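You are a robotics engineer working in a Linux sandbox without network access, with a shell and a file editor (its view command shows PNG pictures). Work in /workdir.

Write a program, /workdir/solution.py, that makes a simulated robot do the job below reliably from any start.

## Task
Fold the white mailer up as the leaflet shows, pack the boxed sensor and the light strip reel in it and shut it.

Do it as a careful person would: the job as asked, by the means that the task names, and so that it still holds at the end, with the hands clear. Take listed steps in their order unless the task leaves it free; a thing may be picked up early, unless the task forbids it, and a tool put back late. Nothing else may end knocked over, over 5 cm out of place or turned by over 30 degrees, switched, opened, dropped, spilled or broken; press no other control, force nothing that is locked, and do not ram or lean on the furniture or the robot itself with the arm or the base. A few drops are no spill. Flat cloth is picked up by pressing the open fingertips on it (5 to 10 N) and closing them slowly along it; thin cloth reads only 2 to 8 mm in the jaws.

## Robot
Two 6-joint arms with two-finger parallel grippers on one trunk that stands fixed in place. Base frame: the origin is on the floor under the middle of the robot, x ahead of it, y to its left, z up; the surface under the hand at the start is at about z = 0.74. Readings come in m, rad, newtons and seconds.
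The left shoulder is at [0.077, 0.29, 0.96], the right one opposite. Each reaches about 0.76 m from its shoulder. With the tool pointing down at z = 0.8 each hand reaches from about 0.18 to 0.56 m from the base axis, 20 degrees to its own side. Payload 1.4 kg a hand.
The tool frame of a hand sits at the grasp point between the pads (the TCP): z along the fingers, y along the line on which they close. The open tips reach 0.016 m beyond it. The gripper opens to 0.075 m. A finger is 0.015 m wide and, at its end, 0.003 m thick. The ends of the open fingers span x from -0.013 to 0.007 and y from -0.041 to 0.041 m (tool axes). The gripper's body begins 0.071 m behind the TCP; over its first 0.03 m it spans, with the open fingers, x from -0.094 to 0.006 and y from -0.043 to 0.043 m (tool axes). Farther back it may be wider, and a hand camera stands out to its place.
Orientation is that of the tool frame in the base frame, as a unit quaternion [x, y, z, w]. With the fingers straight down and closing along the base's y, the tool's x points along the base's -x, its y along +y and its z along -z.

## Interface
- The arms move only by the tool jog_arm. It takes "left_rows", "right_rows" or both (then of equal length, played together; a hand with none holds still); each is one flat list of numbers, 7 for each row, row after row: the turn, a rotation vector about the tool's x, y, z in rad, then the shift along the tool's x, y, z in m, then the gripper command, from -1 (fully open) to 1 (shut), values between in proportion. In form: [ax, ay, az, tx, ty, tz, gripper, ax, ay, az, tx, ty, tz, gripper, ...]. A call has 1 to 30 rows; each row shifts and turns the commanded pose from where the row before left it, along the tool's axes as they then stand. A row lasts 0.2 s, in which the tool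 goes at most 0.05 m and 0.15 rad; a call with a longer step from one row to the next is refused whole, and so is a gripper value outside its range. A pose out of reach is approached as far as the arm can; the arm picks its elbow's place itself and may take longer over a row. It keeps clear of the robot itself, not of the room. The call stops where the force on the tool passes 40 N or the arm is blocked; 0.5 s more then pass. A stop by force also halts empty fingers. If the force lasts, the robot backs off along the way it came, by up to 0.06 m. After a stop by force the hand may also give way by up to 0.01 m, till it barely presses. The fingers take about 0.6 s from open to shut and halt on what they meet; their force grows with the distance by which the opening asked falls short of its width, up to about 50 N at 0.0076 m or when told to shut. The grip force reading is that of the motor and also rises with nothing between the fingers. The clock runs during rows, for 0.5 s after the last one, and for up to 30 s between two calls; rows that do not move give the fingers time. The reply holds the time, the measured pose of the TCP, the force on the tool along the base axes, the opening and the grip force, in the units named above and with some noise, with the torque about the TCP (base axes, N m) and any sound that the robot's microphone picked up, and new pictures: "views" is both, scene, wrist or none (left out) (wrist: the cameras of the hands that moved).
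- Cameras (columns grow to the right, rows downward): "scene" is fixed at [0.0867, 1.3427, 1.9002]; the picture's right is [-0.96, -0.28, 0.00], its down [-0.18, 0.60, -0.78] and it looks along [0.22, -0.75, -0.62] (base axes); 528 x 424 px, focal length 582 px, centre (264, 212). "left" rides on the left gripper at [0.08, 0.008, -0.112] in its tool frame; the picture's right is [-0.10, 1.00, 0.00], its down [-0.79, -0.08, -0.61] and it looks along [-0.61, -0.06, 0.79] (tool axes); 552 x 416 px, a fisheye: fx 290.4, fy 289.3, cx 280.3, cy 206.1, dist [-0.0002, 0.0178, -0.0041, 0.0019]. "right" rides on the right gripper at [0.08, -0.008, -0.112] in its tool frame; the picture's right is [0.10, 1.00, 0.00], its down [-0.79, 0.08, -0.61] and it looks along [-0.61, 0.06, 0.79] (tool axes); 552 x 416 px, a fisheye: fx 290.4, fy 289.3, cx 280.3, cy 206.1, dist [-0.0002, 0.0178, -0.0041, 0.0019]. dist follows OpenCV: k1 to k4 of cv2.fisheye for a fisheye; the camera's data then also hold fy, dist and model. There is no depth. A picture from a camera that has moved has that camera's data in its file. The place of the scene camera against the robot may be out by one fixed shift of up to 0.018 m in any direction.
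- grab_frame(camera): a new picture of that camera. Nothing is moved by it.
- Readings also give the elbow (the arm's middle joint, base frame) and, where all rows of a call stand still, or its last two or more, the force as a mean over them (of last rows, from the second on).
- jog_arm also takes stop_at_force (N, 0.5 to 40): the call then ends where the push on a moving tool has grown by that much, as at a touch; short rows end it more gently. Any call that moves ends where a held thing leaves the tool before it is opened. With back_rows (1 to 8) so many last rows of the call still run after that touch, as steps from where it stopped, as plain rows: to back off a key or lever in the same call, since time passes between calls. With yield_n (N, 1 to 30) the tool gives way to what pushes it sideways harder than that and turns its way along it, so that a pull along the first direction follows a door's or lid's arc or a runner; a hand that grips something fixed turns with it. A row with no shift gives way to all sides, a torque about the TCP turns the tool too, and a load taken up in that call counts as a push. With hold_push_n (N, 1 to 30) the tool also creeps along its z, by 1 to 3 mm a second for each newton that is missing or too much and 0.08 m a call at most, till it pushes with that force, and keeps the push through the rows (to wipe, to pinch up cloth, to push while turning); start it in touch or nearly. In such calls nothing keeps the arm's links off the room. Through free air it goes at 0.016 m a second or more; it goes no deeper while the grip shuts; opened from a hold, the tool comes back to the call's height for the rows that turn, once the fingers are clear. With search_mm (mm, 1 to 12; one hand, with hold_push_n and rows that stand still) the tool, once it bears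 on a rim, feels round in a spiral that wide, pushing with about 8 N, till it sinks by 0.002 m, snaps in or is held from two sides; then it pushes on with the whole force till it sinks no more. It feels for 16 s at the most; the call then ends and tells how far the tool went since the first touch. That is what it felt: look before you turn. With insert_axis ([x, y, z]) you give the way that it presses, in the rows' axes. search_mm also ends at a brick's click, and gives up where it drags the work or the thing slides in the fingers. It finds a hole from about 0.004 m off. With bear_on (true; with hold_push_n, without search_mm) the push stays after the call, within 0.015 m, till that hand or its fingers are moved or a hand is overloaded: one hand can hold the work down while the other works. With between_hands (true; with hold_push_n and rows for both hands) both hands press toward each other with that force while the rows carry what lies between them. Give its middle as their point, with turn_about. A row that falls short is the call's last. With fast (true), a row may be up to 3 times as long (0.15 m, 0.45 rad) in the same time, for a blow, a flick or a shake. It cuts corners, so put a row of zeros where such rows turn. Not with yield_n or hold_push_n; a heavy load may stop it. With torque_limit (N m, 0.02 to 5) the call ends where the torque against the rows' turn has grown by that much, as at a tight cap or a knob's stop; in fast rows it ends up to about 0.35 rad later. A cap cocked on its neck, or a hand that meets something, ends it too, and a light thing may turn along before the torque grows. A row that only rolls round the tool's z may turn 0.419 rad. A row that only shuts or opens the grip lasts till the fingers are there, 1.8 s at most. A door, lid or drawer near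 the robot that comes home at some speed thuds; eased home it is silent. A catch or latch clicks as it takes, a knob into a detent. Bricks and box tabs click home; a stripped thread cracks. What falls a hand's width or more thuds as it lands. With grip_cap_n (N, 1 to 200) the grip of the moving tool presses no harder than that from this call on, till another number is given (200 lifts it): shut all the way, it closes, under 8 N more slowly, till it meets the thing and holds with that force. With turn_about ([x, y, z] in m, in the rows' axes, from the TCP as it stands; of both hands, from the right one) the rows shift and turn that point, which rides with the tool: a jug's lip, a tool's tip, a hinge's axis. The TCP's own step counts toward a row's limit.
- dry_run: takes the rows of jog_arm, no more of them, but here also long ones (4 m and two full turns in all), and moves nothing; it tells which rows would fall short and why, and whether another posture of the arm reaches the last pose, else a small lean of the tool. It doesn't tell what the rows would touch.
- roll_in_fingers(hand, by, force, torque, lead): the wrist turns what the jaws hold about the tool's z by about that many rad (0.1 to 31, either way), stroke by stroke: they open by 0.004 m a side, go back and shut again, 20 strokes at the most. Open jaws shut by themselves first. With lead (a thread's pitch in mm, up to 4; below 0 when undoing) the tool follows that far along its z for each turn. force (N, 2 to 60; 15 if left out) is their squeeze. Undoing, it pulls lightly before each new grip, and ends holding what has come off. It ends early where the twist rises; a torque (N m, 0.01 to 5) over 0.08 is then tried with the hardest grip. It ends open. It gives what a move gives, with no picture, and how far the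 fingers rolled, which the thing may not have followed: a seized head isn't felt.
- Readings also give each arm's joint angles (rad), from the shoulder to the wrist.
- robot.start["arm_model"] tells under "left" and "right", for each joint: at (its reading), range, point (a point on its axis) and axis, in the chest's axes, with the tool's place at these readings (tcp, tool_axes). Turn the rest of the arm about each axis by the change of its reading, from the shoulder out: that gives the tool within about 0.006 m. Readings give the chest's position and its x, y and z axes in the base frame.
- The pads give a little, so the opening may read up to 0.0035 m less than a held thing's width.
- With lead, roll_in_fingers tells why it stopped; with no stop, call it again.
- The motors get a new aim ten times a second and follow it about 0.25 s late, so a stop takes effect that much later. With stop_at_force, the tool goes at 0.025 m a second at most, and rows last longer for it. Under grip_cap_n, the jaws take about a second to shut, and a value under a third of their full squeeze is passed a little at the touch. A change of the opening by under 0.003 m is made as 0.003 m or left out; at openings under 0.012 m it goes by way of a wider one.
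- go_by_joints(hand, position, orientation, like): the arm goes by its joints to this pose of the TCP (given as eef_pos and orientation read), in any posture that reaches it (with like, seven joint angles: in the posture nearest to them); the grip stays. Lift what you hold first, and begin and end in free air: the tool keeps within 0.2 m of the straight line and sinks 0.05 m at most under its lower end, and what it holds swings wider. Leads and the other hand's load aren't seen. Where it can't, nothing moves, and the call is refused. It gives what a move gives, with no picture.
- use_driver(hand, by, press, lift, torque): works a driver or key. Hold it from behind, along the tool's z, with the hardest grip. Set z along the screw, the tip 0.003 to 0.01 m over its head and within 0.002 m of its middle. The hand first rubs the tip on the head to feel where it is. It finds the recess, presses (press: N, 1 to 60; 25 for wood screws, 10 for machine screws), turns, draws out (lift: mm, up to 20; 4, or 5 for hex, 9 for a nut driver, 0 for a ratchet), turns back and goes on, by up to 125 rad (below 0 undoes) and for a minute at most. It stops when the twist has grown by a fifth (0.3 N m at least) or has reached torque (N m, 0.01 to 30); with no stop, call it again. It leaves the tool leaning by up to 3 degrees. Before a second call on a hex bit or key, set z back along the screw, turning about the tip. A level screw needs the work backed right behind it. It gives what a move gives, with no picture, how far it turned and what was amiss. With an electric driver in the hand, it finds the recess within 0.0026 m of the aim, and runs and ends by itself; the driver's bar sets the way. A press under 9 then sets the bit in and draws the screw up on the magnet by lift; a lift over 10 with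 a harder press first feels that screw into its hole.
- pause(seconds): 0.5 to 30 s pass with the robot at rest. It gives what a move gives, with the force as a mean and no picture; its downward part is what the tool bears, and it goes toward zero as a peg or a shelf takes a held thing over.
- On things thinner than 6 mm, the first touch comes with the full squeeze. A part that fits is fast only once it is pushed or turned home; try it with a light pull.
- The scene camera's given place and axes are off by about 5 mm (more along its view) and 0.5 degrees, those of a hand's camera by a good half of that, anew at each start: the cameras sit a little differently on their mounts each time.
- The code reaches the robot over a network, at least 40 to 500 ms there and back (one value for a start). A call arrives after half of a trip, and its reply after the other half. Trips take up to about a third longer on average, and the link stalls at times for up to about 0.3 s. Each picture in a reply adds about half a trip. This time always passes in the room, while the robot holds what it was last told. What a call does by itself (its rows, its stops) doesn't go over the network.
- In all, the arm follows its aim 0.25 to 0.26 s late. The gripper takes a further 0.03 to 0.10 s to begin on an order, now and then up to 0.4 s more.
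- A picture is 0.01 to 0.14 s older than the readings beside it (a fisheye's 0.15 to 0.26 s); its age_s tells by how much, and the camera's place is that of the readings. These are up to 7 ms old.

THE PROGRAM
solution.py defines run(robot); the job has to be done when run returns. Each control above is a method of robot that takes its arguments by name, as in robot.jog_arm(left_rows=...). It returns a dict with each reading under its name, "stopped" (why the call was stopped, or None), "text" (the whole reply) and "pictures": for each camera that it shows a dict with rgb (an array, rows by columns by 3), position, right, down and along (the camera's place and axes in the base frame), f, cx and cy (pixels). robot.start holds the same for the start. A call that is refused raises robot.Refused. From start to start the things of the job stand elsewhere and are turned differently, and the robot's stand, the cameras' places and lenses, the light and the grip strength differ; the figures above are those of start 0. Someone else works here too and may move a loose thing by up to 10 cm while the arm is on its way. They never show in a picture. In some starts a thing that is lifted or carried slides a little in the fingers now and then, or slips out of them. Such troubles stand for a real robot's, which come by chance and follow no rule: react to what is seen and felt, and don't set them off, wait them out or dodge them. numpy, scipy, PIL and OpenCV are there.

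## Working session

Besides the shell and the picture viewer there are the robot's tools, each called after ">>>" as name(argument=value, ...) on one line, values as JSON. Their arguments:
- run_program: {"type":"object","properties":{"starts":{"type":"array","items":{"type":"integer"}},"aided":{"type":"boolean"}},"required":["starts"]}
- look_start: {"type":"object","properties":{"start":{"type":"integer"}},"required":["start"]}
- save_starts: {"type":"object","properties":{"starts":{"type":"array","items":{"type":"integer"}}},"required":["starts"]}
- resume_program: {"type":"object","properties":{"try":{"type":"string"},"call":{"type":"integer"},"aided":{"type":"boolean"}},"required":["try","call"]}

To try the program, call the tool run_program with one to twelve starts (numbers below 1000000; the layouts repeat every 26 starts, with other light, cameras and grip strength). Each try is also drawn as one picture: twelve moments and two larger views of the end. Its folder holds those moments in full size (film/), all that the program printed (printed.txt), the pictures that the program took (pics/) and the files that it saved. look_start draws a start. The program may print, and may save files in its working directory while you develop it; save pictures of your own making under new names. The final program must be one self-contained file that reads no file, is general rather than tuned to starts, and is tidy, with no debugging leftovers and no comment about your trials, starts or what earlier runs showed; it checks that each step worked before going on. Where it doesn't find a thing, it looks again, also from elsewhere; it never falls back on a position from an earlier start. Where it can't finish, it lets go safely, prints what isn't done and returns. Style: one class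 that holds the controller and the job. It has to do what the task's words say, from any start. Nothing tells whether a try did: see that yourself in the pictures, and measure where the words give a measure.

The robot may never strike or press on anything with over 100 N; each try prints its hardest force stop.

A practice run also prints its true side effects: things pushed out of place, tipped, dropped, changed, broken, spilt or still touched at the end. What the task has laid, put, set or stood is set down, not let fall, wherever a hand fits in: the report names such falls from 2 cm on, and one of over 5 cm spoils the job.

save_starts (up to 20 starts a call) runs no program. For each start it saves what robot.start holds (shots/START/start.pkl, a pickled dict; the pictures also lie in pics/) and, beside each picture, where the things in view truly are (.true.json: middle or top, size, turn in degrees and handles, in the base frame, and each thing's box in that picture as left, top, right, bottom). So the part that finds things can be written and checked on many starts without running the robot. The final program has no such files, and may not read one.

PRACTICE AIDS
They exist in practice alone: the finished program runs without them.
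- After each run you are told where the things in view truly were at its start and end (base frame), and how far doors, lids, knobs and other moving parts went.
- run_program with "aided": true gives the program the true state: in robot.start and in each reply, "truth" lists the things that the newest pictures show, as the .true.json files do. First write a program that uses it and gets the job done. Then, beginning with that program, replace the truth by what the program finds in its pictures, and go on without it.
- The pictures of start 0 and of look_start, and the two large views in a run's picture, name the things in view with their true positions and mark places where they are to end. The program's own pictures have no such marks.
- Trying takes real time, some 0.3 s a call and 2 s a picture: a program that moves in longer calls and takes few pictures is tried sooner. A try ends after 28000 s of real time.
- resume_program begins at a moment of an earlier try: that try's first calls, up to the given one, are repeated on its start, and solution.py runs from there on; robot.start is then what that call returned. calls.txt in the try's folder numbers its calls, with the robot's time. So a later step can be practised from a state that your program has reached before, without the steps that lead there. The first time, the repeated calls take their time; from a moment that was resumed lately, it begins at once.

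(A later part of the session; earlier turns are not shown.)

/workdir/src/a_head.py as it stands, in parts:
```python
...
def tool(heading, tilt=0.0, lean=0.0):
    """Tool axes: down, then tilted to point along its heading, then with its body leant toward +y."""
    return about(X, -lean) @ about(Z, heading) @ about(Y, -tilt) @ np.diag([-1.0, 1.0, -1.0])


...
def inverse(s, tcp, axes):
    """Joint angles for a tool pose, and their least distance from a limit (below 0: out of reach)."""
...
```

```bash
cd /workdir; cat src/z_dev.py dev/lib.py dev/mock.py dev/view.py dev/zoom.py; cat /tmp/exp.py; ls ck runs | tail -60
```

```text
import pickle, os, glob
np.set_printoptions(precision=1, suppress=True, linewidth=200)
TRUE={'front':'front wall','back':'back wall','lid':'lid','tuck':'tuck flap'}; SHORT={'front':'F','back':'B','lid':'LID','tuck':'TUCK'}
for _s in HAND:
    for _n,_t,_k in (('front ear','front ear','fe'),('back ear','back ear','be'),('outer','outer wall','o'),('top','wall top','t'),('inner','inner wall','i'),('wing','lid wing','w')):
        TRUE[_n,_s]=HAND[_s]+' '+_t; SHORT[_n,_s]=HAND[_s][0].upper()+_k
class Spy:
    def __init__(s,r,j): s.r=r; s.j=j; s.start=r.start; s.Refused=r.Refused
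    def __getattr__(s,n):
        def f(**k):
            o=getattr(s.r,n)(**k); s.j.calls+=1; s.j.soak(o)
            if n=='jog_arm':
                x=[l for l in o['text'].split('\n') if l and not l.startswith(('left_','right_','t:','chest','pictures','stops so')) and 'joints allow' not in l]
                if x or o['stopped']: print('   !!',s.j.calls,str(x)[:150])
            return o
        return f
class Dev(MailerJob):
    def __init__(s,robot):
        s.calls=0; s.truth={}; s.shots=[]; s.fresh=set(); s.quiet=False; s.trace=0; s.cheat=True
        super().__init__(Spy(robot,s))
        if robot.start['t']>0:
            key=lambda f:(round(abs(float(f[12:].split('_')[0])-robot.start['t'])*0.01+abs(float(f[12:-4].split('_')[1])-robot.start['left_eef_pos'][0]),3),-os.path.getmtime(f))
            s.__dict__.update(pickle.load(open(min(glob.glob('/workdir/ck/*.pkl'),key=key),'rb'))); s.quiet=False
        s.soak(robot.start)
    def soak(s,r):
        for t in r.get('truth',[]) or []:
            n=t['name'].replace('white mailer ',''); s.truth[n]=t; s.fresh.add(n)
        seen={t['name'].replace('white mailer ',''):t for t in r.get('truth',[]) or []}
        for w in('front','back'):
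            for h in HAND:
                e=seen.get(TRUE[w+' ear',h])
                if e and TRUE[w] not in seen:
                    x=np.array(e['axis'])*h*(1 if w=='back' else -1); d=np.radians(s.truth['white mailer']['yaw']+90)
                    s.truth[TRUE[w]]=dict(s.truth.get(TRUE[w],{}),now=np.degrees(np.arctan2(x[2],(x[0]*np.cos(d)+x[1]*np.sin(d))*(1 if w=='back' else -1)))); s.fresh.add(TRUE[w])
    def ck(s,name=''):
        s.reading=s.robot.pause(seconds=0.5)
        pickle.dump({k:v for k,v in s.__dict__.items() if k not in('robot','reading','shots','trace','cheat','quiet')},open('/workdir/ck/%.2f_%.4f.pkl'%(s.reading['t'],s.reading['left_eef_pos'][0]),'wb'))
        print('CK',name,s.calls,s.reading['t'])
    def make_view(s,h,pic):
        s.shots.append(dict(cam=HAND[h],pic=pic,tag=str(s.calls),read={k:v for k,v in s.reading.items() if k not in('pictures','truth')},truth=dict(s.truth),fresh=set(s.fresh),state=s.state.copy(),cov=s.cov.copy(),rising={k:v.copy() for k,v in s.rising.items()},white=dict(s.white)))
        return super().make_view(h,pic)
    def peek(s,*cams,tag=''):
        s.fresh=set()
        for c in cams:
            p=s.robot.grab_frame(camera=HAND.get(c,c))['pictures'][HAND.get(c,c)]
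            if c in HAND: s.make_view(c,p)
            else: s.shots.append(dict(cam=c,pic=p,tag=str(s.calls)))
        if not s.quiet: s.show(tag)
    def show(s,tag=''):
        m=s.truth.get('white mailer')
        if not m: return
        a=' '.join('%s=%d'%(SHORT[p],round(s.truth[n]['now']))+('(%d)'%round(s.angle(p)) if tag=='look' else '') for p,n in TRUE.items() if n in s.fresh and (abs(s.truth[n]['now'])>0.7 or abs(s.angle(p))>1.5))
        print('  #%d'%(len(s.shots)-1),tag,a,'| %.0f %.0f %.1f d'%(*s.state[:2],np.degrees(s.state[2])),np.array(m['centre'][:2])*1000-s.state[:2],'%.1f'%((m['yaw']+90-np.degrees(s.state[2])+180)%360-180),'tilt %d'%m['tilt'] if m['tilt'] else '')
    def look(s,*a,**k):
        s.fresh=set(); s.doubt(POSE,[3,3,0.03]) if s.cheat else 0; ok=super().look(*a,**k)
        if not s.quiet or not ok: s.show('look' if ok else 'LOOKFAIL')
        if s.cheat: s.adopt()
        if s.cheat and not ok: ok=super().look(a[0]); s.adopt(); print('   again',ok,s.state[:2],np.degrees(s.state[2]).round(1))
        return ok
    def adopt(s):
        for p,n in TRUE.items():
            if n in s.truth: s.forget([ANGLE[p]],np.radians(s.truth[n]['now']),0.01)
    def note(s,tag,*v,peek=None,trace=None,side=None):
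        if s.quiet or (trace and not s.trace): return
        if trace and s.trace>1: s.fresh=set(); [s.robot.grab_frame(camera=c) for c in ('scene',HAND[-trace])]; tag=' '.join('%s=%d'%(SHORT[p],round(s.truth[n]['now'])) for p,n in TRUE.items() if n in s.fresh and abs(s.truth[n]['now']-s.angle(p))>3)
        print('  ',tag,*[np.round(x,2) if np.ndim(x)==0 else np.round(x,1) for x in v])
        if peek is not None: s.peek(peek)
        if side and s.trace>=0: s.robot.grab_frame(camera=HAND[side]); print('      ',[s.truth[TRUE[p,side]]['now'] for p in ('outer','top','inner')] if s.truth else '')
    def say(s,h): print('  ',HAND[h][0],s.where(h),'F',np.array(s.reading[HAND[h]+'_force'])@s.frame()[1],'g%.1f'%s.gap(h))
def run(robot):
    j=Dev(robot)
    try: exp(j)
    except AssertionError: print('ASSERT')
    finally: pickle.dump(j.shots,open('shots.pkl','wb'))
def seta(j,**k):
    for p,n in SHORT.items():
        if n in k: j.state[ANGLE[p]]=np.radians(k[n])
def cheatpose(j):
    j.robot.grab_frame(camera='scene'); m=j.truth['white mailer']; j.state[:3]=m['centre'][0]*1000,m['centre'][1]*1000+3,np.radians(m['yaw']+90); j.adopt()
def roll(j,s):
    P,A,F,G=j.roll_path(s); j.point[s]=TIP
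    j.move(s,[(-5,s*250,j.where(s)[2]),P[0]-50*A[0][:,2],P[0]],A[0],jaws=0)
    j.follow(s,P[1:],A[1:],F[1:],G[1:],finger=-s); j.peek(s,-s)
def prep(j):
    assert j.survey(); j.show('survey'); j.drag((402,0,0))
    j.point={1:TIP,-1:TIP}; j.play({s:j.plan(s,*j.in_base((330,s*170,250),tool(0,20)),jaws=75) for s in HAND},rest=2); j.look(1); j.look(-1); j.ck('dragged')
def front(j):
    j.play({1:j.park(1)}); j.point[-1]=TIP; j.move(-1,(-82,-110,70),tool(0,6)); j.seed(-1,(-82,-141.5),(0,-1),tool(0,6),66,42); j.look(-1,('front ear',-1),(0,40))
    j.point[-1]=TIP; j.move(-1,(-95,-170,70),tool(0,10,-45),jaws=25); j.move(1,(20,45,80),tool(0,8,30),jaws=0)
    j.look(1); j.pin(1,20,25,tool(0,8,30),28); j.start_front(); j.point[-1]=TIP; j.move(-1,(-120,-100,110),tool(60,25),jaws=0); j.look(-1)
    j.raise_front(); j.look(-1); j.ck('front')
def seeds(j):
    j.play({1:j.park(1)}); j.point[-1]=TIP; j.move(-1,(0,-190,90),tool(0,0)); j.seed(-1,(0,-223.5),(0,-1),tool(0,0)); j.look(-1,('inner',-1),(0,40))
    j.play({-1:j.park(-1),1:j.plan(1,(0,190,90),tool(0,0))}); j.seed(1,(0,223.5),(0,1),tool(0,0)); j.look(1,('inner',1),(0,40))
    j.point[1]=TIP; j.move(1,(170,100,70),tool(0,40)); j.seed(1,(176,136),(0,1),tool(0,40),66,44); j.look(1,('wing',1),(0,40))
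def back(j):
    j.point[1]=TIP; j.play({1:j.plan(1,(185,170,90),tool(0,25,45),jaws=0),-1:j.plan(-1,(-10,-20,100),tool(0,18))})
    j.look(-1); j.press(-1,-10,-10,tool(0,18),20); j.raise_back(); j.point[1]=TIP
    j.play({1:j.plan(1,(-10,190,130),tool(0,12,32),jaws=0),-1:j.plan(-1,(0,-200,150),tool(0,10,-30),jaws=0)}); j.look(1); j.look(-1); j.ck('back')
def ears(j):
    j.pin(1,-15,149,tool(0,12,32),26)
    j.fold_back_ear(-1); assert j.look(-1); j.fold_front_ear(-1); assert j.look(-1); j.ck('rfe')
    j.let_go(1,80); j.move(-1,(-15,-150,110),tool(0,12,-32),jaws=0); j.pin(-1,-15,-149,tool(0,12,-32),26); j.look(1)
    j.fold_back_ear(1); assert j.look(1); j.fold_front_ear(1); j.look(1); j.ck('ears')
def side1(j):
    j.let_go(-1,70); j.move(-1,(-5,-240,100),tool(0,15,-45)); j.move(1,(-10,90,140),tool(0,20)); j.look(1)
    j.hold_by_ear(1); j.look(-1); j.raise_side(-1); j.look(-1); j.ck('raised')
def square(j,y=135,x=400):
    GRIPS[:]=[(0,y,0),(0,-y,0)]
    j.drag((x,0,0)); j.point={1:TIP,-1:TIP}; j.play({s:j.plan(s,(-30,s*170,190),tool(0,15,s*10)) for s in HAND},rest=2); j.look(1); j.look(-1)
def side1(j):
    j.play({-1:j.plan(-1,(-5,-240,100),tool(0,15,-45)),1:j.plan(1,(-10,90,140),tool(0,20))}); j.look(1)
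    j.hold_by_ear(1); j.look(-1); j.raise_side(-1); j.look(-1); j.ck('raised')
def sh(j,s,tag=''):
    j.fresh=set(); j.robot.grab_frame(camera='left'); j.robot.grab_frame(camera='right'); print('  ',tag,[j.truth[TRUE[p,s]]['now'] for p in ('outer','top','inner')],j.where(s),j.felt(s),'%.1f'%j.gap(s),j.reading[HAND[s]+'_finger_force'])
"""kinematic stand-in with clearance checks. usage: mock.py START | mock.py ckTIME"""
import pickle,json,sys,os,io,contextlib,numpy as np,glob,inspect,warnings
from scipy.spatial import cKDTree, Delaunay
warnings.simplefilter('ignore')
os.chdir('/tmp')
G={}; exec(compile(open('/workdir/solution.py').read(),'solution.py','exec'),G); globals().update({k:v for k,v in G.items() if not k.startswith('__')})
arg=sys.argv[1] if len(sys.argv)>1 else '11'
cache={}
def cloud(gap):
    g=int(gap/8)*8
    if g not in cache:
        P=[]
        for part in hand_parts(g):
            d=part[:,None]+(part[None]-part[:,None])*np.linspace(0,1,9)[:,None,None,None]; P.append(d.reshape(-1,3))
        P=np.vstack(P); cache[g]=P[np.unique(np.round(P/5),axis=0,return_index=True)[1]]
    return cache[g]
FL=np.argwhere(LABELS[::3,::3]>=0)*3; FK=LABELS[FL[:,0],FL[:,1]]; FP=np.c_[FL-300,0*FK]
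rep={}
def body(s,tcp,R,gap):
    q=inverse(s,tcp,R)[0]; P=forward(s,q)[2]; w=tcp+R@[-44,0,-166.3]
    links=np.vstack([np.linspace(P[2],P[3],8),np.linspace(P[3],w,3)])
    return cloud(gap)@R.T+tcp,links
def check(j,s,others):
    st=[f.function for f in inspect.stack(0) if f.filename=='solution.py' and f.function not in('order','rows_to','plan','move','settle','play','follow','<dictcomp>','run')]
    ln=[f.lineno for f in inspect.stack(0) if f.function=='exp']
    key='%s:%s %s'%(ln[0]-L0 if ln else '','/'.join(st[-2::-1][-2:]),HAND[s][0]); tcp,R=j.aim[s]; C,L=body(s,tcp,R,j.jaws[s]); far=C[cloud(j.jaws[s])[:,2]<-12]
    C2,L2=body(-s,*j.aim[-s],j.jaws[-s]); T=cKDTree(C2)
    rots,sh=place_panels(j.state); W=np.einsum('nij,nj->ni',rots[FK],FP)+sh[FK]; up=W[:,2]>748
    A=np.vstack([C,L]); r=np.r_[np.zeros(len(C)),np.full(len(L),35)]
    trunk=(np.linalg.norm(np.maximum(np.c_[A[:,0]-155,abs(A[:,1])-200,A[:,2]-860],0),axis=1)-r).min()
    v=dict(ik=inverse(s,tcp,R)[1]*100,table=far[:,2].min()-740,trunk=trunk,hand=min(T.query(C)[0].min(),T.query(L)[0].min()-35,cKDTree(L2).query(C)[0].min()-35,cKDTree(L2).query(L)[0].min()-70))
    tc,Rc=others[:2]; Cc,Lc=body(s,tc,Rc,j.jaws[s]); A=np.vstack([Cc,Lc])
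    v['cmdtrunk']=(np.linalg.norm(np.maximum(np.c_[A[:,0]-155,abs(A[:,1])-200,A[:,2]-860],0),axis=1)-np.r_[np.zeros(len(Cc)),np.full(len(Lc),35)]).min()
    v['cmdik']=inverse(s,tc,Rc)[1]*100
    Cd,Ld=body(-s,*j.command[-s],j.jaws[-s]); v['cmdhand']=min(T.query(Cc)[0].min(),cKDTree(Cd).query(Cc)[0].min(),cKDTree(Ld).query(Lc)[0].min()-70)
    if up.any():
        d,i=cKDTree(W[up]).query(far)
        for k in set(FK[up][i[d<8]]): v[SHORT[PANELS[k]]]=d[FK[up][i]==k].min()
    for k,x in v.items():
        if x<dict(ik=8,table=6,trunk=15,hand=20,cmdtrunk=15,cmdhand=15,cmdik=1).get(k,6): rep.setdefault(key,{})[k]=min(x,rep.get(key,{}).get(k,99))
L0=[i for i,l in enumerate(open('/workdir/solution.py')) if l.startswith('def exp')][0]
class Robot:
    class Refused(Exception): pass
    def __init__(s):
        s.start=pickle.load(open('/workdir/shots/%s/start.pkl'%(11 if arg[:2]=='ck' else arg),'rb')); s.s=dict(s.start); s.s['text']=''; s.s['stopped']=None
        if arg[:2]=='ck':
            f=max(glob.glob('/workdir/ck/%s*'%arg[2:]),key=os.path.getmtime); s.start['t']=float(f[12:].split('_')[0]); s.start['left_eef_pos']=[float(f[12:-4].split('_')[1]),0,1]
    def sync(s):
        j=s.j
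        for h in HAND:
            q=inverse(h,*j.aim[h])[0]; p,R=forward(h,q-j.joint_error(h,q,j.rising[h],j.state))[:2]
            s.s[HAND[h]+'_eef_pos']=list(p/1000); s.s[HAND[h]+'_orientation']=list(Rotation.from_matrix(R).as_quat()); s.s[HAND[h]+'_finger_gap']=max(j.jaws[h],65*(j.cap[h]<100 and j.jaws[h]==0))/1000
        return dict(s.s)
    def jog_arm(s,**k):
        assert len({len(v) for n,v in k.items() if 'rows' in n})==1
        for h in HAND.values():
            if h+'_rows' in k: r=np.reshape(k[h+'_rows'],(-1,7)); assert 0<len(r)<=30 and abs(r[:,6]).max()<=1
        s.s['t']+=0.7+0.2*len(r); return s.sync()
    def pause(s,seconds): return s.sync()
    def grab_frame(s,camera): return dict(s.s)
r=Robot(); Dev=G['Dev']; rt=Dev.order
def rows_to(j,s,q,g):
    o=rt(j,s,q,g); check(j,s,o); return o
def survey(j):
    m=[t for c in('scene','left','right') for t in json.load(open('/workdir/shots/%s/pics/000_%s.true.json'%(arg,c)))['things'] if t['name']=='white mailer'][0]
    j.play({s:j.plan(s,*j.in_base((330,s*170,300),tool(0,20))) for s in HAND}); j.state[:3]=m['centre'][0]*1000,m['centre'][1]*1000,np.radians(m['yaw']+90); return True
def look(j,s,panel=None,span=None,**k):
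    if panel: j.state[ANGLE[panel]]=np.radians(np.mean(span))
    return True
Dev.note=lambda *a,**k:None; Dev.settle=lambda j,s,p,axes=None,jaws=None,tolerance=0,stride=35.:j.move(s,p,axes,(0,0,0),jaws,stride); Dev.order=rows_to; Dev.survey=survey; Dev.look=look; Dev.ck=Dev.peek=Dev.adopt=lambda *a,**k:None; G['MOCK']=True
buf=io.StringIO()
try:
    with contextlib.redirect_stdout(buf):
        j=Dev(r); r.j=j; j.reading=r.sync(); G['exp'](j)
finally:
    for k,v in rep.items(): print(k,' '.join('%s=%.0f'%x for x in v.items()))
    print('mock t=%.0f'%r.s['t'])
import sys,pickle,cv2,numpy as np,glob
# usage: view.py run idx-range cols scale
run=glob.glob('/workdir/runs/%s*'%sys.argv[1])[0]
S=pickle.load(open(run+'/shots.pkl','rb'))
idx=eval('np.r_[%s]'%sys.argv[2]) if len(sys.argv)>2 and sys.argv[2]!='all' else range(len(S))
cols=int(sys.argv[3]) if len(sys.argv)>3 else 3
sc=float(sys.argv[4]) if len(sys.argv)>4 else 1
ims=[]
for i in idx:
    if i>=len(S): continue
    im=S[i]['pic']['rgb'][:,:,::-1].copy()
    im=(255*(im/255.)**0.7).astype(np.uint8)
    im=cv2.resize(im,(int(552*sc),int(416*sc)),interpolation=cv2.INTER_AREA if sc<1 else cv2.INTER_CUBIC)
    cv2.putText(im,'%d %s %s'%(i,S[i]['cam'][0],S[i]['tag']),(4,14),0,0.5,(0,255,255),1,cv2.LINE_AA); ims.append(im)
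while len(ims)%cols: ims.append(ims[0]*0)
cv2.imwrite('/tmp/m.png',np.vstack([np.hstack(ims[i:i+cols]) for i in range(0,len(ims),cols)]))
print(len(S))
import sys,pickle,cv2,numpy as np,glob
# zoom.py run idx x0,y0,x1,y1 scale cols
run=glob.glob('/workdir/runs/%s*'%sys.argv[1])[0]; S=pickle.load(open(run+'/shots.pkl','rb'))
idx=eval('np.r_[%s]'%sys.argv[2]); x0,y0,x1,y1=eval(sys.argv[3]); sc=float(sys.argv[4]); cols=int(sys.argv[5]); ims=[]
for i in idx:
    im=S[i]['pic']['rgb'][y0:y1,x0:x1,::-1]; im=(255*(im/255.)**0.7).astype(np.uint8)
    im=cv2.resize(im,None,fx=sc,fy=sc,interpolation=cv2.INTER_CUBIC)
    cv2.putText(im,'%d %s'%(i,S[i]['tag']),(4,14),0,0.5,(0,255,255),1,cv2.LINE_AA); ims.append(im)
while len(ims)%cols: ims.append(ims[0]*0)
cv2.imwrite('/tmp/m.png',np.vstack([np.hstack(ims[i:i+cols]) for i in range(0,len(ims),cols)]))
def exp(j):
    j.move(1,(20,230,170),tool(-60,40,0)); j.look(1)
    j.hold_by_wall(-1,-18,38); j.look(1); j.fold_wing(1); j.look(1); j.ck('w1')
    j.release(-1); j.point[1]=TIP; j.play({1:j.plan(1,(-70,120,130),tool(0,38)),-1:j.plan(-1,(20,-230,170),tool(60,40))}); j.look(1); j.look(-1)
    j.hold_by_wall(1,-18,38); j.look(-1); j.fold_wing(-1); j.look(-1); j.ck('w2')
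    j.release(1); j.point[-1]=TIP; j.play({-1:j.plan(-1,(-40,-210,200),tool(30,35)),1:j.plan(1,(0,150,270),tool(-60,30))}); j.look(1); j.look(-1)
    j.fold_tuck(1); j.look(-1); j.ck('tuck')
016_start0
017_start0
018_start0
019_start0
020_start0
021_start0
022_start0
023_start0
024_start0
025_start0
026_start0
027_start11
027_start3
028_start11
029_start11
030_start11
031_start11
032_start11
033_start11
034_start11
035_start11
036_start11
037_start11
038_start11
039_start11
040_start11
041_start11
042_start11
043_start11
044_start11
045_start11
046_start11
047_start11
048_start11
049_start11
050_start11
051_start11
052_start11
053_start11
054_start11
055_start11
056_start11
057_start11
058_start11
059_start11
060_start11
061_start11
062_start11
063_start11
064_start11
065_start11
066_start11
067_start11
068_start11
069_start11
070_start11
071_start11
072_start11
073_start11
074_start11
```

```bash
cd /workdir; ls runs/074_start11 runs/074_start11/film; tail -30 runs/074_start11/printed.txt; python3 dev/view.py 074 all 4 0.6
```

```text
runs/074_start11:
calls.txt
film
film.png
pics
printed.txt
shots.pkl
solution.py

runs/074_start11/film:
00_508s.png
01_508s.png
02_536s.png
03_536s.png
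04_564s.png
05_564s.png
06_595s.png
07_595s.png
08_616s.png
09_616s.png
10_618s.png
11_618s.png
  #0 look F=87(88) B=84(82) Lfe=86(86) Lbe=96(96) Lo=1(1) Lt=1(1) Lw=7(7) Rfe=90(86) Rbe=90(78) Ro=90(89) Rt=73(75) Ri=106(105) | 396 1 -4.5 d [-0.5 -4.3] -0.5 
   !! 439 ['heard: click, click']
   pressed [ -6.1 -88.1  63.6]
       [89.7, 87.2, 93.3]
  #1 look F=88(88) B=87(84) LID=-1(0) Lt=1(1) Li=20(19) Rfe=90(90) Rbe=90(90) Ro=90(90) Rt=86(89) Ri=95(90) | 397 -3 -5.5 d [ 0.6 -1.4] 0.5 tilt 3
   land 0.7 [0.4 1.3 8.8] 1.07
   hover [ -6.6 234.3   0.5] [ 1.3  0.6 -1.2]
   peak
  #2  F=88 B=85 Lfe=89 Lbe=89 Lo=85 Lt=2 Li=19 Lw=7 Rfe=90 Rbe=90 Ro=90 Rt=86 Ri=95 | 397 -3 -5.5 d [ 0.6 -5.2] 1.5 tilt 1
  #3 look F=88(89) B=86(87) LID=-2(-1) Lt=1(1) Li=20(20) Lw=7(7) Rfe=90(90) Rbe=90(90) Ro=90(90) Rt=86(86) Ri=95(95) | 401 -4 -4.2 d [-1.5 -4.2] 0.2 tilt 1
CK raised2 474 574.5
   squeezed 22.0 [ 6.6 73.5 26. ]
       [89.1, 96.1, 65.7]
   leant 12.8 [ 4.5 86.1 22.9]
       [90.4, 74.0, 106.2]
   open 26.5 [-1.5 90.2 23. ]
       [89.6, 79.0, 100.2]
   !! 497 ['heard: click, click']
  #4 look F=88(89) B=88(87) Lfe=90(90) Lbe=90(90) Lo=90(89) Lt=80(73) Li=99(106) Lw=33(7) Rfe=90(90) Ro=90(91) Rt=86(86) Ri=95(95) | 410 -10 -7.0 d [-2.7 -2.4] 0.0 
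   pressed [-5.4 87.9 62. ]
       [90.3, 94.2, 86.3]
  #5 look F=89(89) B=89(87) Lfe=90(90) Lbe=90(90) Lo=90(90) Lt=93(89) Li=86(90) Lw=26(33) Rfe=90(90) Ro=90(91) Rt=84(86) Ri=95(95) | 409 -9 -5.5 d [-4.1 -2.3] -0.5 
  #6 look F=89(89) B=89(89) Lfe=90(90) Lbe=90(90) Lo=90(90) Lt=93(93) Li=86(86) Lw=26(26) Rfe=90(90) Ro=90(89) Rt=84(84) Ri=95(95) | 410 -7 -5.7 d [-5.1 -4. ] -0.3 
  #7  F=89 LID=-17 Lo=90 Lt=93 Li=86 Lw=26 Rfe=90 Ro=90 Rt=84 Ri=95 | 410 -7 -5.7 d [-5.1 -4. ] -0.3 
CK tray 513 617.6
8
```

View /tmp/m.png

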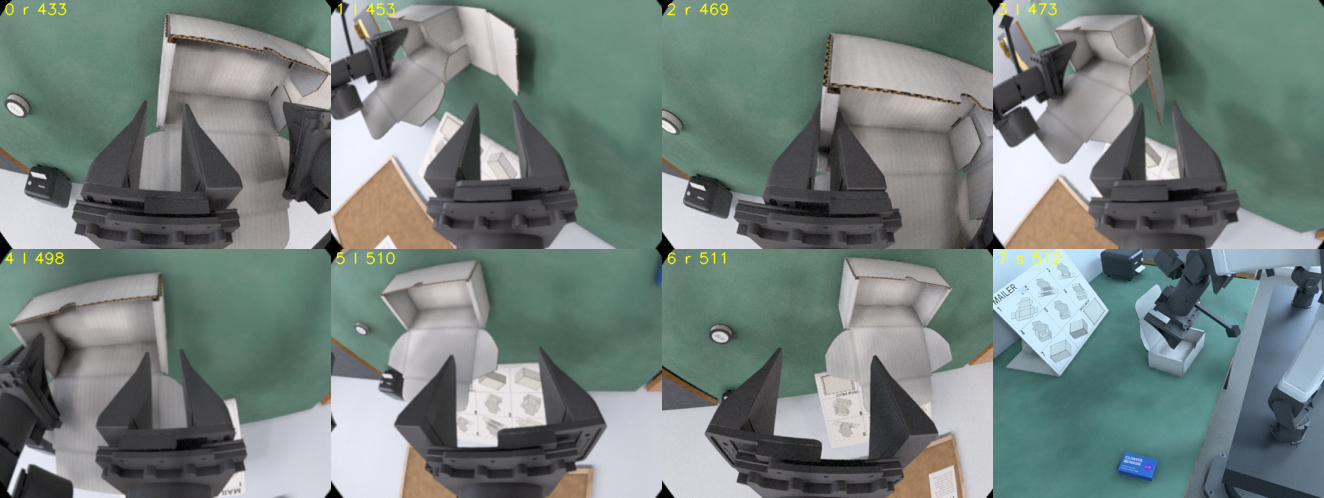

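View /workdir/runs/074_start11/film.png

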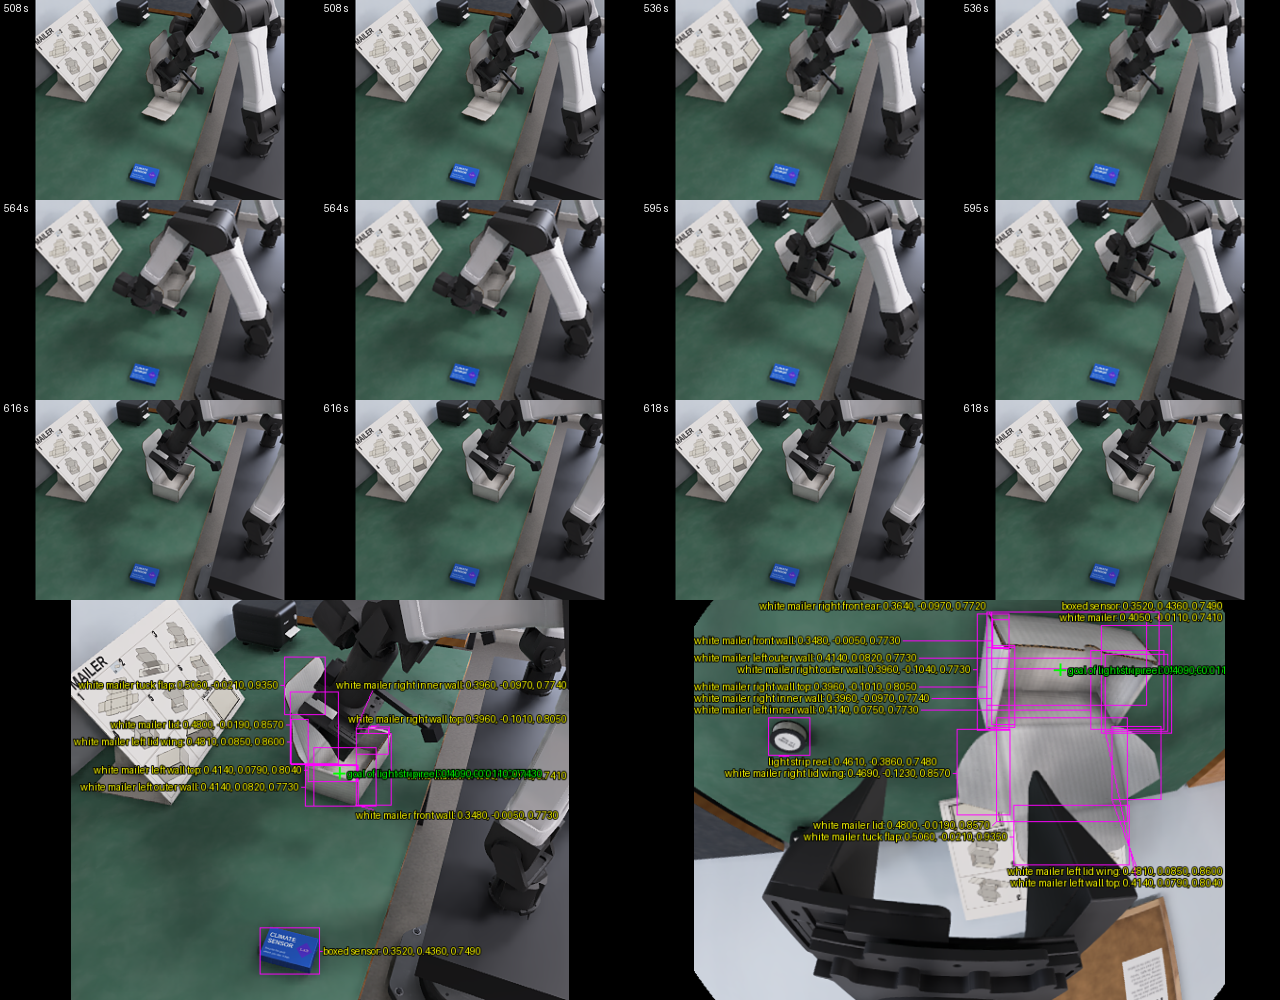

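```bash
cd /workdir; python3 - <<'E'
import pickle
S=pickle.load(open('runs/074_start11/shots.pkl','rb'))
for k,v in S[6]['truth'].items(): print(k,{a:b for a,b in v.items() if a not in('name','box')})
E
```

```text
white mailer {'centre': [0.405, -0.011, 0.741], 'size': [0.186, 0.113, 0.003], 'yaw': -96.0, 'tilt': 0, 'foot_top_z': [0.74, 0.743]}
boxed sensor {'centre': [0.352, 0.436, 0.749], 'size': [0.08, 0.05, 0.019], 'yaw': -175.0, 'tilt': 0, 'foot_top_z': [0.74, 0.759]}
inside {'top': [0.409, -0.011, 0.743], 'size': [0.142, 0.086], 'yaw': -96.0}
light strip reel {'centre': [0.461, -0.386, 0.748], 'size': [0.056, 0.056, 0.017], 'yaw': -156.0, 'tilt': 0, 'foot_top_z': [0.74, 0.757]}
right front ear {'centre': [0.364, -0.097, 0.772], 'handles': [[0.383, -0.1, 0.769]], 'moves': 'turns', 'axis': [-0.02, 0.0, 1.0], 'pivot': [0.339, -0.095, 0.774], 'now': 89.5, 'shut_open': [90.0, 0.0]}
right outer wall {'centre': [0.396, -0.104, 0.773], 'moves': 'turns', 'axis': [-0.99, 0.1, 0.0], 'pivot': [0.396, -0.104, 0.741], 'now': 89.6, 'shut_open': [90.0, 0.0]}
right wall top {'centre': [0.396, -0.101, 0.805], 'moves': 'turns', 'axis': [-0.99, 0.1, 0.0], 'pivot': [0.396, -0.104, 0.805], 'now': 84.4, 'shut_open': [90.0, 0.0]}
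right inner wall {'centre': [0.396, -0.097, 0.774], 'handles': [[0.396, -0.096, 0.751]], 'moves': 'turns', 'axis': [-0.99, 0.1, 0.0], 'pivot': [0.396, -0.098, 0.805], 'now': 94.9, 'shut_open': [90.0, 0.0]}
left inner wall {'centre': [0.414, 0.075, 0.773], 'handles': [[0.414, 0.075, 0.75]], 'moves': 'turns', 'axis': [0.99, -0.1, 0.0], 'pivot': [0.414, 0.076, 0.804], 'now': 86.4, 'shut_open': [90.0, 0.0]}
left wall top {'centre': [0.414, 0.079, 0.804], 'moves': 'turns', 'axis': [0.99, -0.1, 0.0], 'pivot': [0.414, 0.082, 0.805], 'now': 93.0, 'shut_open': [90.0, 0.0]}
front wall {'centre': [0.348, -0.005, 0.773], 'moves': 'turns', 'axis': [0.1, 0.99, 0.0], 'pivot': [0.349, -0.005, 0.741], 'now': np.float64(88.86051211107261), 'shut_open': [90.0, 0.0]}
left outer wall {'centre': [0.414, 0.082, 0.773], 'moves': 'turns', 'axis': [0.99, -0.1, 0.0], 'pivot': [0.414, 0.082, 0.741], 'now': 89.6, 'shut_open': [90.0, 0.0]}
left front ear {'centre': [0.382, 0.082, 0.772], 'handles': [[0.402, 0.08, 0.769]], 'moves': 'turns', 'axis': [0.02, 0.0, -1.0], 'pivot': [0.357, 0.084, 0.774], 'now': 89.5, 'shut_open': [90.0, 0.0]}
left back ear {'centre': [0.446, 0.075, 0.772], 'handles': [[0.427, 0.078, 0.769]], 'moves': 'turns', 'axis': [0.02, 0.0, 1.0], 'pivot': [0.471, 0.073, 0.774], 'now': 89.5, 'shut_open': [90.0, 0.0]}
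right back ear {'centre': [0.427, -0.105, 0.772], 'handles': [[0.408, -0.103, 0.769]], 'moves': 'turns', 'axis': [-0.03, 0.0, -1.0], 'pivot': [0.452, -0.109, 0.774], 'now': 90.0, 'shut_open': [90.0, 0.0]}
back wall {'centre': [0.468, -0.022, 0.773], 'moves': 'turns', 'axis': [-0.15, -0.99, 0.0], 'pivot': [0.465, -0.021, 0.741], 'now': np.float64(88.86051211107261), 'shut_open': [90.0, 0.0]}
left lid wing {'centre': [0.481, 0.085, 0.86], 'handles': [[0.477, 0.106, 0.874]], 'moves': 'turns', 'axis': [0.31, -0.03, 0.95], 'pivot': [0.487, 0.063, 0.855], 'now': 26.1, 'shut_open': [90.0, 0.0]}
right lid wing {'centre': [0.469, -0.123, 0.857], 'handles': [[0.471, -0.146, 0.868]], 'moves': 'turns', 'axis': [-0.31, 0.03, -0.95], 'pivot': [0.471, -0.1, 0.855], 'now': -0.5, 'shut_open': [90.0, 0.0]}
lid {'centre': [0.48, -0.019, 0.857], 'moves': 'turns', 'axis': [-0.1, -0.99, 0.0], 'pivot': [0.463, -0.017, 0.804], 'now': -17.2, 'shut_open': [90.0, 0.0]}
tuck flap {'centre': [0.506, -0.021, 0.935], 'handles': [[0.512, -0.022, 0.954]], 'moves': 'turns', 'axis': [-0.1, -0.99, 0.0], 'pivot': [0.497, -0.02, 0.909], 'now': -0.0, 'shut_open': [90.0, 0.0]}
```

```bash
cd /workdir; cat > dev/items.py <<'E'
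import json,numpy as np
exec(open('src/a_head.py').read())
for st in range(26):
    T={}
    for c in('scene','left','right'):
        for t in json.load(open('shots/%d/pics/000_%s.true.json'%(st,c)))['things']: T[t['name']]=t
    m=T['white mailer']; out='%2d M %4.0f %4.0f %4.0f'%(st,m['centre'][0]*1000,m['centre'][1]*1000,(m['yaw']+90+180)%360-180)
    for n,s in(('boxed sensor',1),('light strip reel',-1)):
        t=T.get(n)
        if not t: out+=' | none'; continue
        p=np.array(t['centre'])*1000
        hs=[(t['yaw']+k+180)%360-180 for k in(0,180)] if s==1 else range(-60,61,15)
        best=max((min(inverse(s,p+[0,0,z],tool(h,30))[1] for z in(5,60)),h) for h in hs)
        out+=' | %4.0f %4.0f yaw %4.0f ik %.2f h %4.0f'%(p[0],p[1],t['yaw'],*best)
    print(out,[ (n,np.round(np.array(t.get('centre',[0,0]))[:2]*1000).astype(int).tolist()) for n,t in T.items() if 'mailer' not in n and n not in('boxed sensor','light strip reel','inside') and t.get('moves') is None])
E
python3 dev/items.py
```

```text
 0 M  457   24    2 |  363  357 yaw  161 ik 0.55 h  -19 |  363 -216 yaw   54 ik 0.73 h  -45 []
 1 M  456   85   -7 |  395  417 yaw -142 ik 0.72 h   38 |  539 -174 yaw  -31 ik 1.16 h   15 []
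 2 M  456  116  -47 |  460  468 yaw    9 ik 1.08 h    9 |  370 -217 yaw -121 ik 0.76 h  -45 []
 3 M  401  -38   11 |  419  330 yaw   76 ik 0.72 h   76 |  519 -440 yaw   -3 ik 1.25 h  -15 []
 4 M  518   34 -135 |  489  388 yaw  149 ik 1.15 h  -31 |  567 -333 yaw   26 ik 1.08 h    0 []
 5 M  467   18  -50 |  532  317 yaw -170 ik 1.28 h   10 |  424 -330 yaw -174 ik 0.93 h  -60 []
 6 M  462  -36  -24 |  568  343 yaw -140 ik 0.97 h   40 |  471 -476 yaw -149 ik 1.19 h  -60 []
 7 M  469   42   29 |  465  333 yaw  -42 ik 1.07 h  -42 |  523 -264 yaw  -90 ik 1.26 h  -15 []
 8 M  467  103  -69 |  414  385 yaw   99 ik 0.44 h   99 |  306 -225 yaw  -51 ik 0.55 h  -60 []
 9 M  406   11   22 |  343  439 yaw  -92 ik 0.75 h   88 |  330 -237 yaw   27 ik 0.64 h  -60 []
10 M  336 -157   24 |  484  180 yaw  110 ik 1.02 h  -70 |  245 -411 yaw -173 ik 0.43 h   45 []
11 M  413    2   16 |  352  436 yaw -175 ik 0.58 h    5 |  461 -386 yaw -156 ik 1.10 h  -60 []
12 M  428   -3  -37 |  432  296 yaw -180 ik 0.78 h    0 |  419 -330 yaw  -84 ik 0.90 h  -60 []
13 M  484  -93  -12 |  550  281 yaw  129 ik 0.95 h  -51 |  523 -411 yaw   25 ik 1.28 h  -15 []
14 M  396   51  -41 |  324  305 yaw  -61 ik 0.53 h  -61 |  360 -313 yaw -136 ik 0.68 h   60 []
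15 M  470  102   19 |  680  415 yaw  106 ik -1.02 h  -74 |  435 -230 yaw  -29 ik 1.01 h  -45 []
16 M  419  -39   30 |  337  268 yaw  -75 ik 0.63 h  -75 |  392 -277 yaw  128 ik 0.84 h  -60 []
17 M  432   24  -27 |  303  343 yaw -128 ik 0.35 h   52 |  490 -305 yaw   92 ik 1.15 h  -45 []
18 M  320  -19  -26 |  322  382 yaw  148 ik 0.50 h  -32 |  247 -312 yaw   42 ik 0.25 h   60 []
19 M  441 -130   11 |  486  329 yaw -126 ik 1.09 h   54 |  357 -430 yaw   13 ik 0.76 h   45 []
20 M  334  -13    5 |  400  355 yaw  -26 ik 0.73 h  -26 |  322 -364 yaw  -19 ik 0.62 h   60 []
21 M  380  116  -33 |  357  393 yaw  110 ik 0.37 h  -70 |  326 -184 yaw   51 ik 0.68 h  -45 []
22 M  475   57  -52 |  542  495 yaw  132 ik 0.52 h  -48 |  432 -324 yaw -136 ik 0.97 h  -60 []
23 M  397  140  -11 |  361  411 yaw   -6 ik 0.59 h   -6 |  400 -319 yaw -169 ik 0.87 h   60 []
24 M  341  179  -72 |  253  402 yaw   78 ik 0.28 h   78 |  263 -265 yaw  138 ik 0.35 h  -60 []
25 M  327   73   12 |  403  407 yaw  154 ik 0.83 h  -26 |  484 -231 yaw   -4 ik 1.15 h  -30 []
```

```bash
cd /workdir; python3 - <<'E'
import json,cv2,numpy as np
tiles=[]
for n in('boxed sensor','light strip reel'):
    row=[]
    for st in range(26):
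        best=None
        for c in('left','right'):
            for t in json.load(open('shots/%d/pics/000_%s.true.json'%(st,c)))['things']:
                if t['name']==n:
                    b=t['box'];a=(b[2]-b[0])*(b[3]-b[1])
                    if best is None or a>best[0]: best=a,c,b
        if not best: continue
        im=cv2.imread('shots/%d/pics/000_%s.png'%(st,best[1])); b=best[2]; cx,cy=(b[0]+b[2])/2,(b[1]+b[3])/2
        p=cv2.resize(cv2.getRectSubPix(im,(100,100),(cx,cy)),(140,140),interpolation=cv2.INTER_CUBIC); cv2.putText(p,str(st),(2,12),0,0.45,(0,255,255),1); row.append(p)
    row=row[:18]
    while len(row)<18: row.append(row[0]*0)
    tiles+= [np.hstack(row[:9]),np.hstack(row[9:])]
cv2.imwrite('/tmp/m.png',np.vstack(tiles))
E
```

```text
Traceback (most recent call last):
  File "<stdin>", line 10, in <module>
KeyError: 'box'
```

View /tmp/m.png

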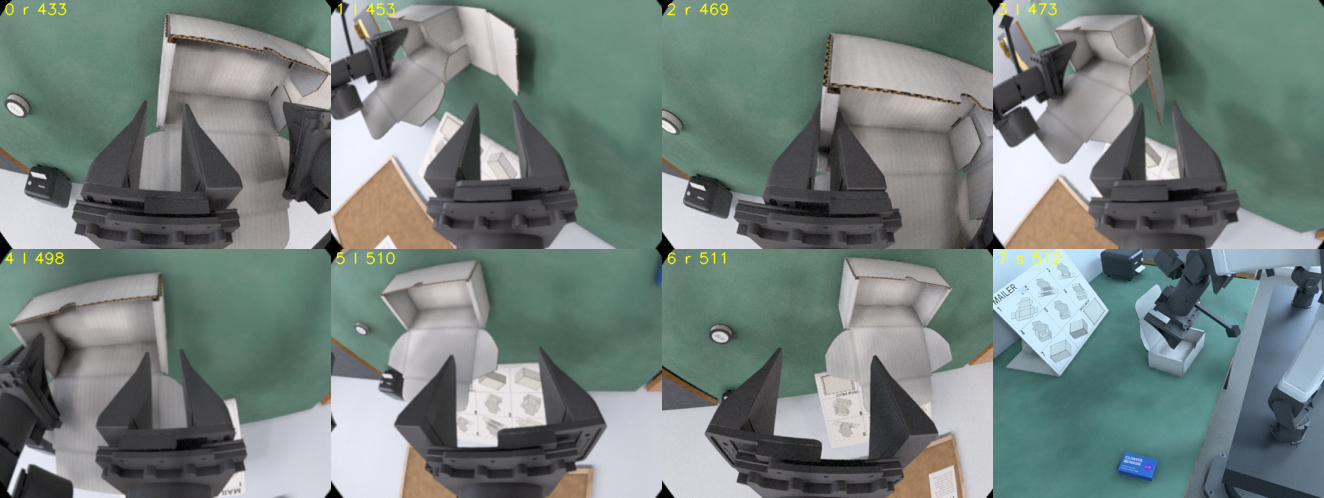

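```bash
cd /workdir; python3 - <<'E'
import json,cv2,numpy as np
t=json.load(open('shots/0/pics/000_left.true.json'))['things'][0]; K=[k for k in t if 'box' in k or 'px' in k or 'pic' in k][0]; print(list(t))
tiles=[]
for n in('boxed sensor','light strip reel'):
    row=[]
    for st in range(26):
        best=None
        for c in('left','right'):
            for t in json.load(open('shots/%d/pics/000_%s.true.json'%(st,c)))['things']:
                if t['name']==n:
                    b=t[K];a=(b[2]-b[0])*(b[3]-b[1])
                    if best is None or a>best[0]: best=a,c,b
        if not best: continue
        im=cv2.imread('shots/%d/pics/000_%s.png'%(st,best[1])); b=best[2]; cx,cy=(b[0]+b[2])/2,(b[1]+b[3])/2
        p=cv2.resize(cv2.getRectSubPix(im,(100,100),(cx,cy)),(140,140),interpolation=cv2.INTER_CUBIC); cv2.putText(p,str(st),(2,12),0,0.45,(0,255,255),1); row.append(p)
    print(len(row)); row=row[:18]
    while len(row)<18: row.append(row[0]*0)
    tiles+= [np.hstack(row[:9]),np.hstack(row[9:])]
cv2.imwrite('/tmp/m.png',np.vstack(tiles))
E
```

```text
['name', 'centre', 'size', 'yaw', 'tilt', 'foot_top_z', 'box']Traceback (most recent call last):
  File "<stdin>", line 11, in <module>
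KeyError: 'box'
```

View /tmp/m.png

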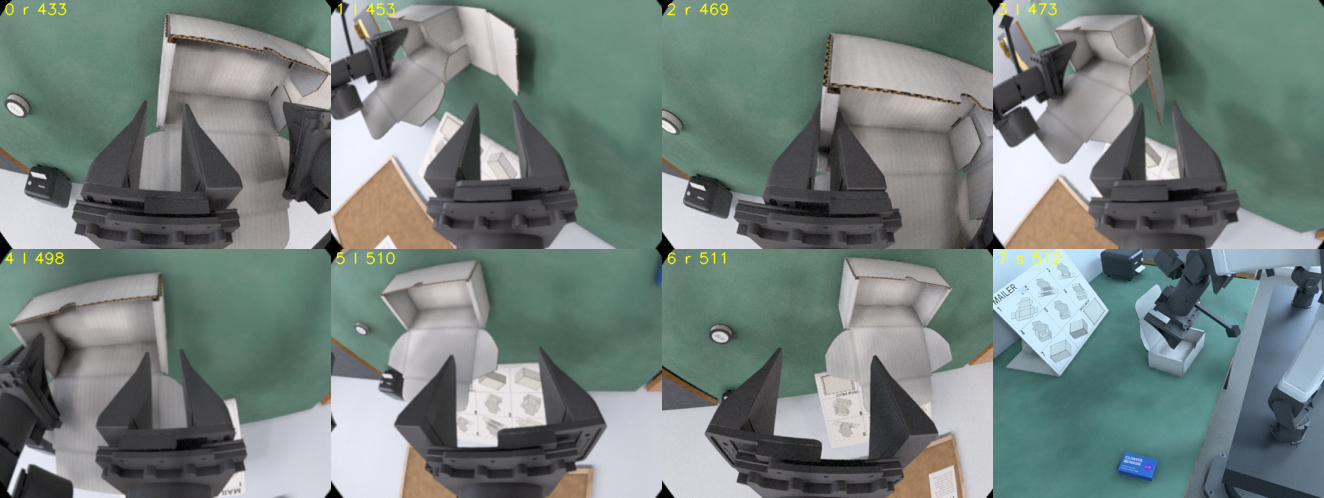

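```bash
cd /workdir; python3 - <<'E'
import json,cv2,numpy as np
tiles=[]
for n in('boxed sensor','light strip reel'):
    row=[]
    for st in range(26):
        best=None
        for c in('left','right'):
            for t in json.load(open('shots/%d/pics/000_%s.true.json'%(st,c)))['things']:
                if t['name']==n and 'box' in t:
                    b=t['box'];a=(b[2]-b[0])*(b[3]-b[1])
                    if best is None or a>best[0]: best=a,c,b
        if not best: continue
        im=cv2.imread('shots/%d/pics/000_%s.png'%(st,best[1])); b=best[2]; cx,cy=(b[0]+b[2])/2,(b[1]+b[3])/2
        p=cv2.resize(cv2.getRectSubPix(im,(100,100),(cx,cy)),(140,140),interpolation=cv2.INTER_CUBIC); cv2.putText(p,str(st),(2,12),0,0.45,(0,255,255),1); row.append(p)
    print(len(row)); row=row[:18]
    while len(row)<18: row.append(row[0]*0)
    tiles+= [np.hstack(row[:9]),np.hstack(row[9:])]
cv2.imwrite('/tmp/m.png',np.vstack(tiles)); print('ok')
E
```

```text
26
26
ok
```

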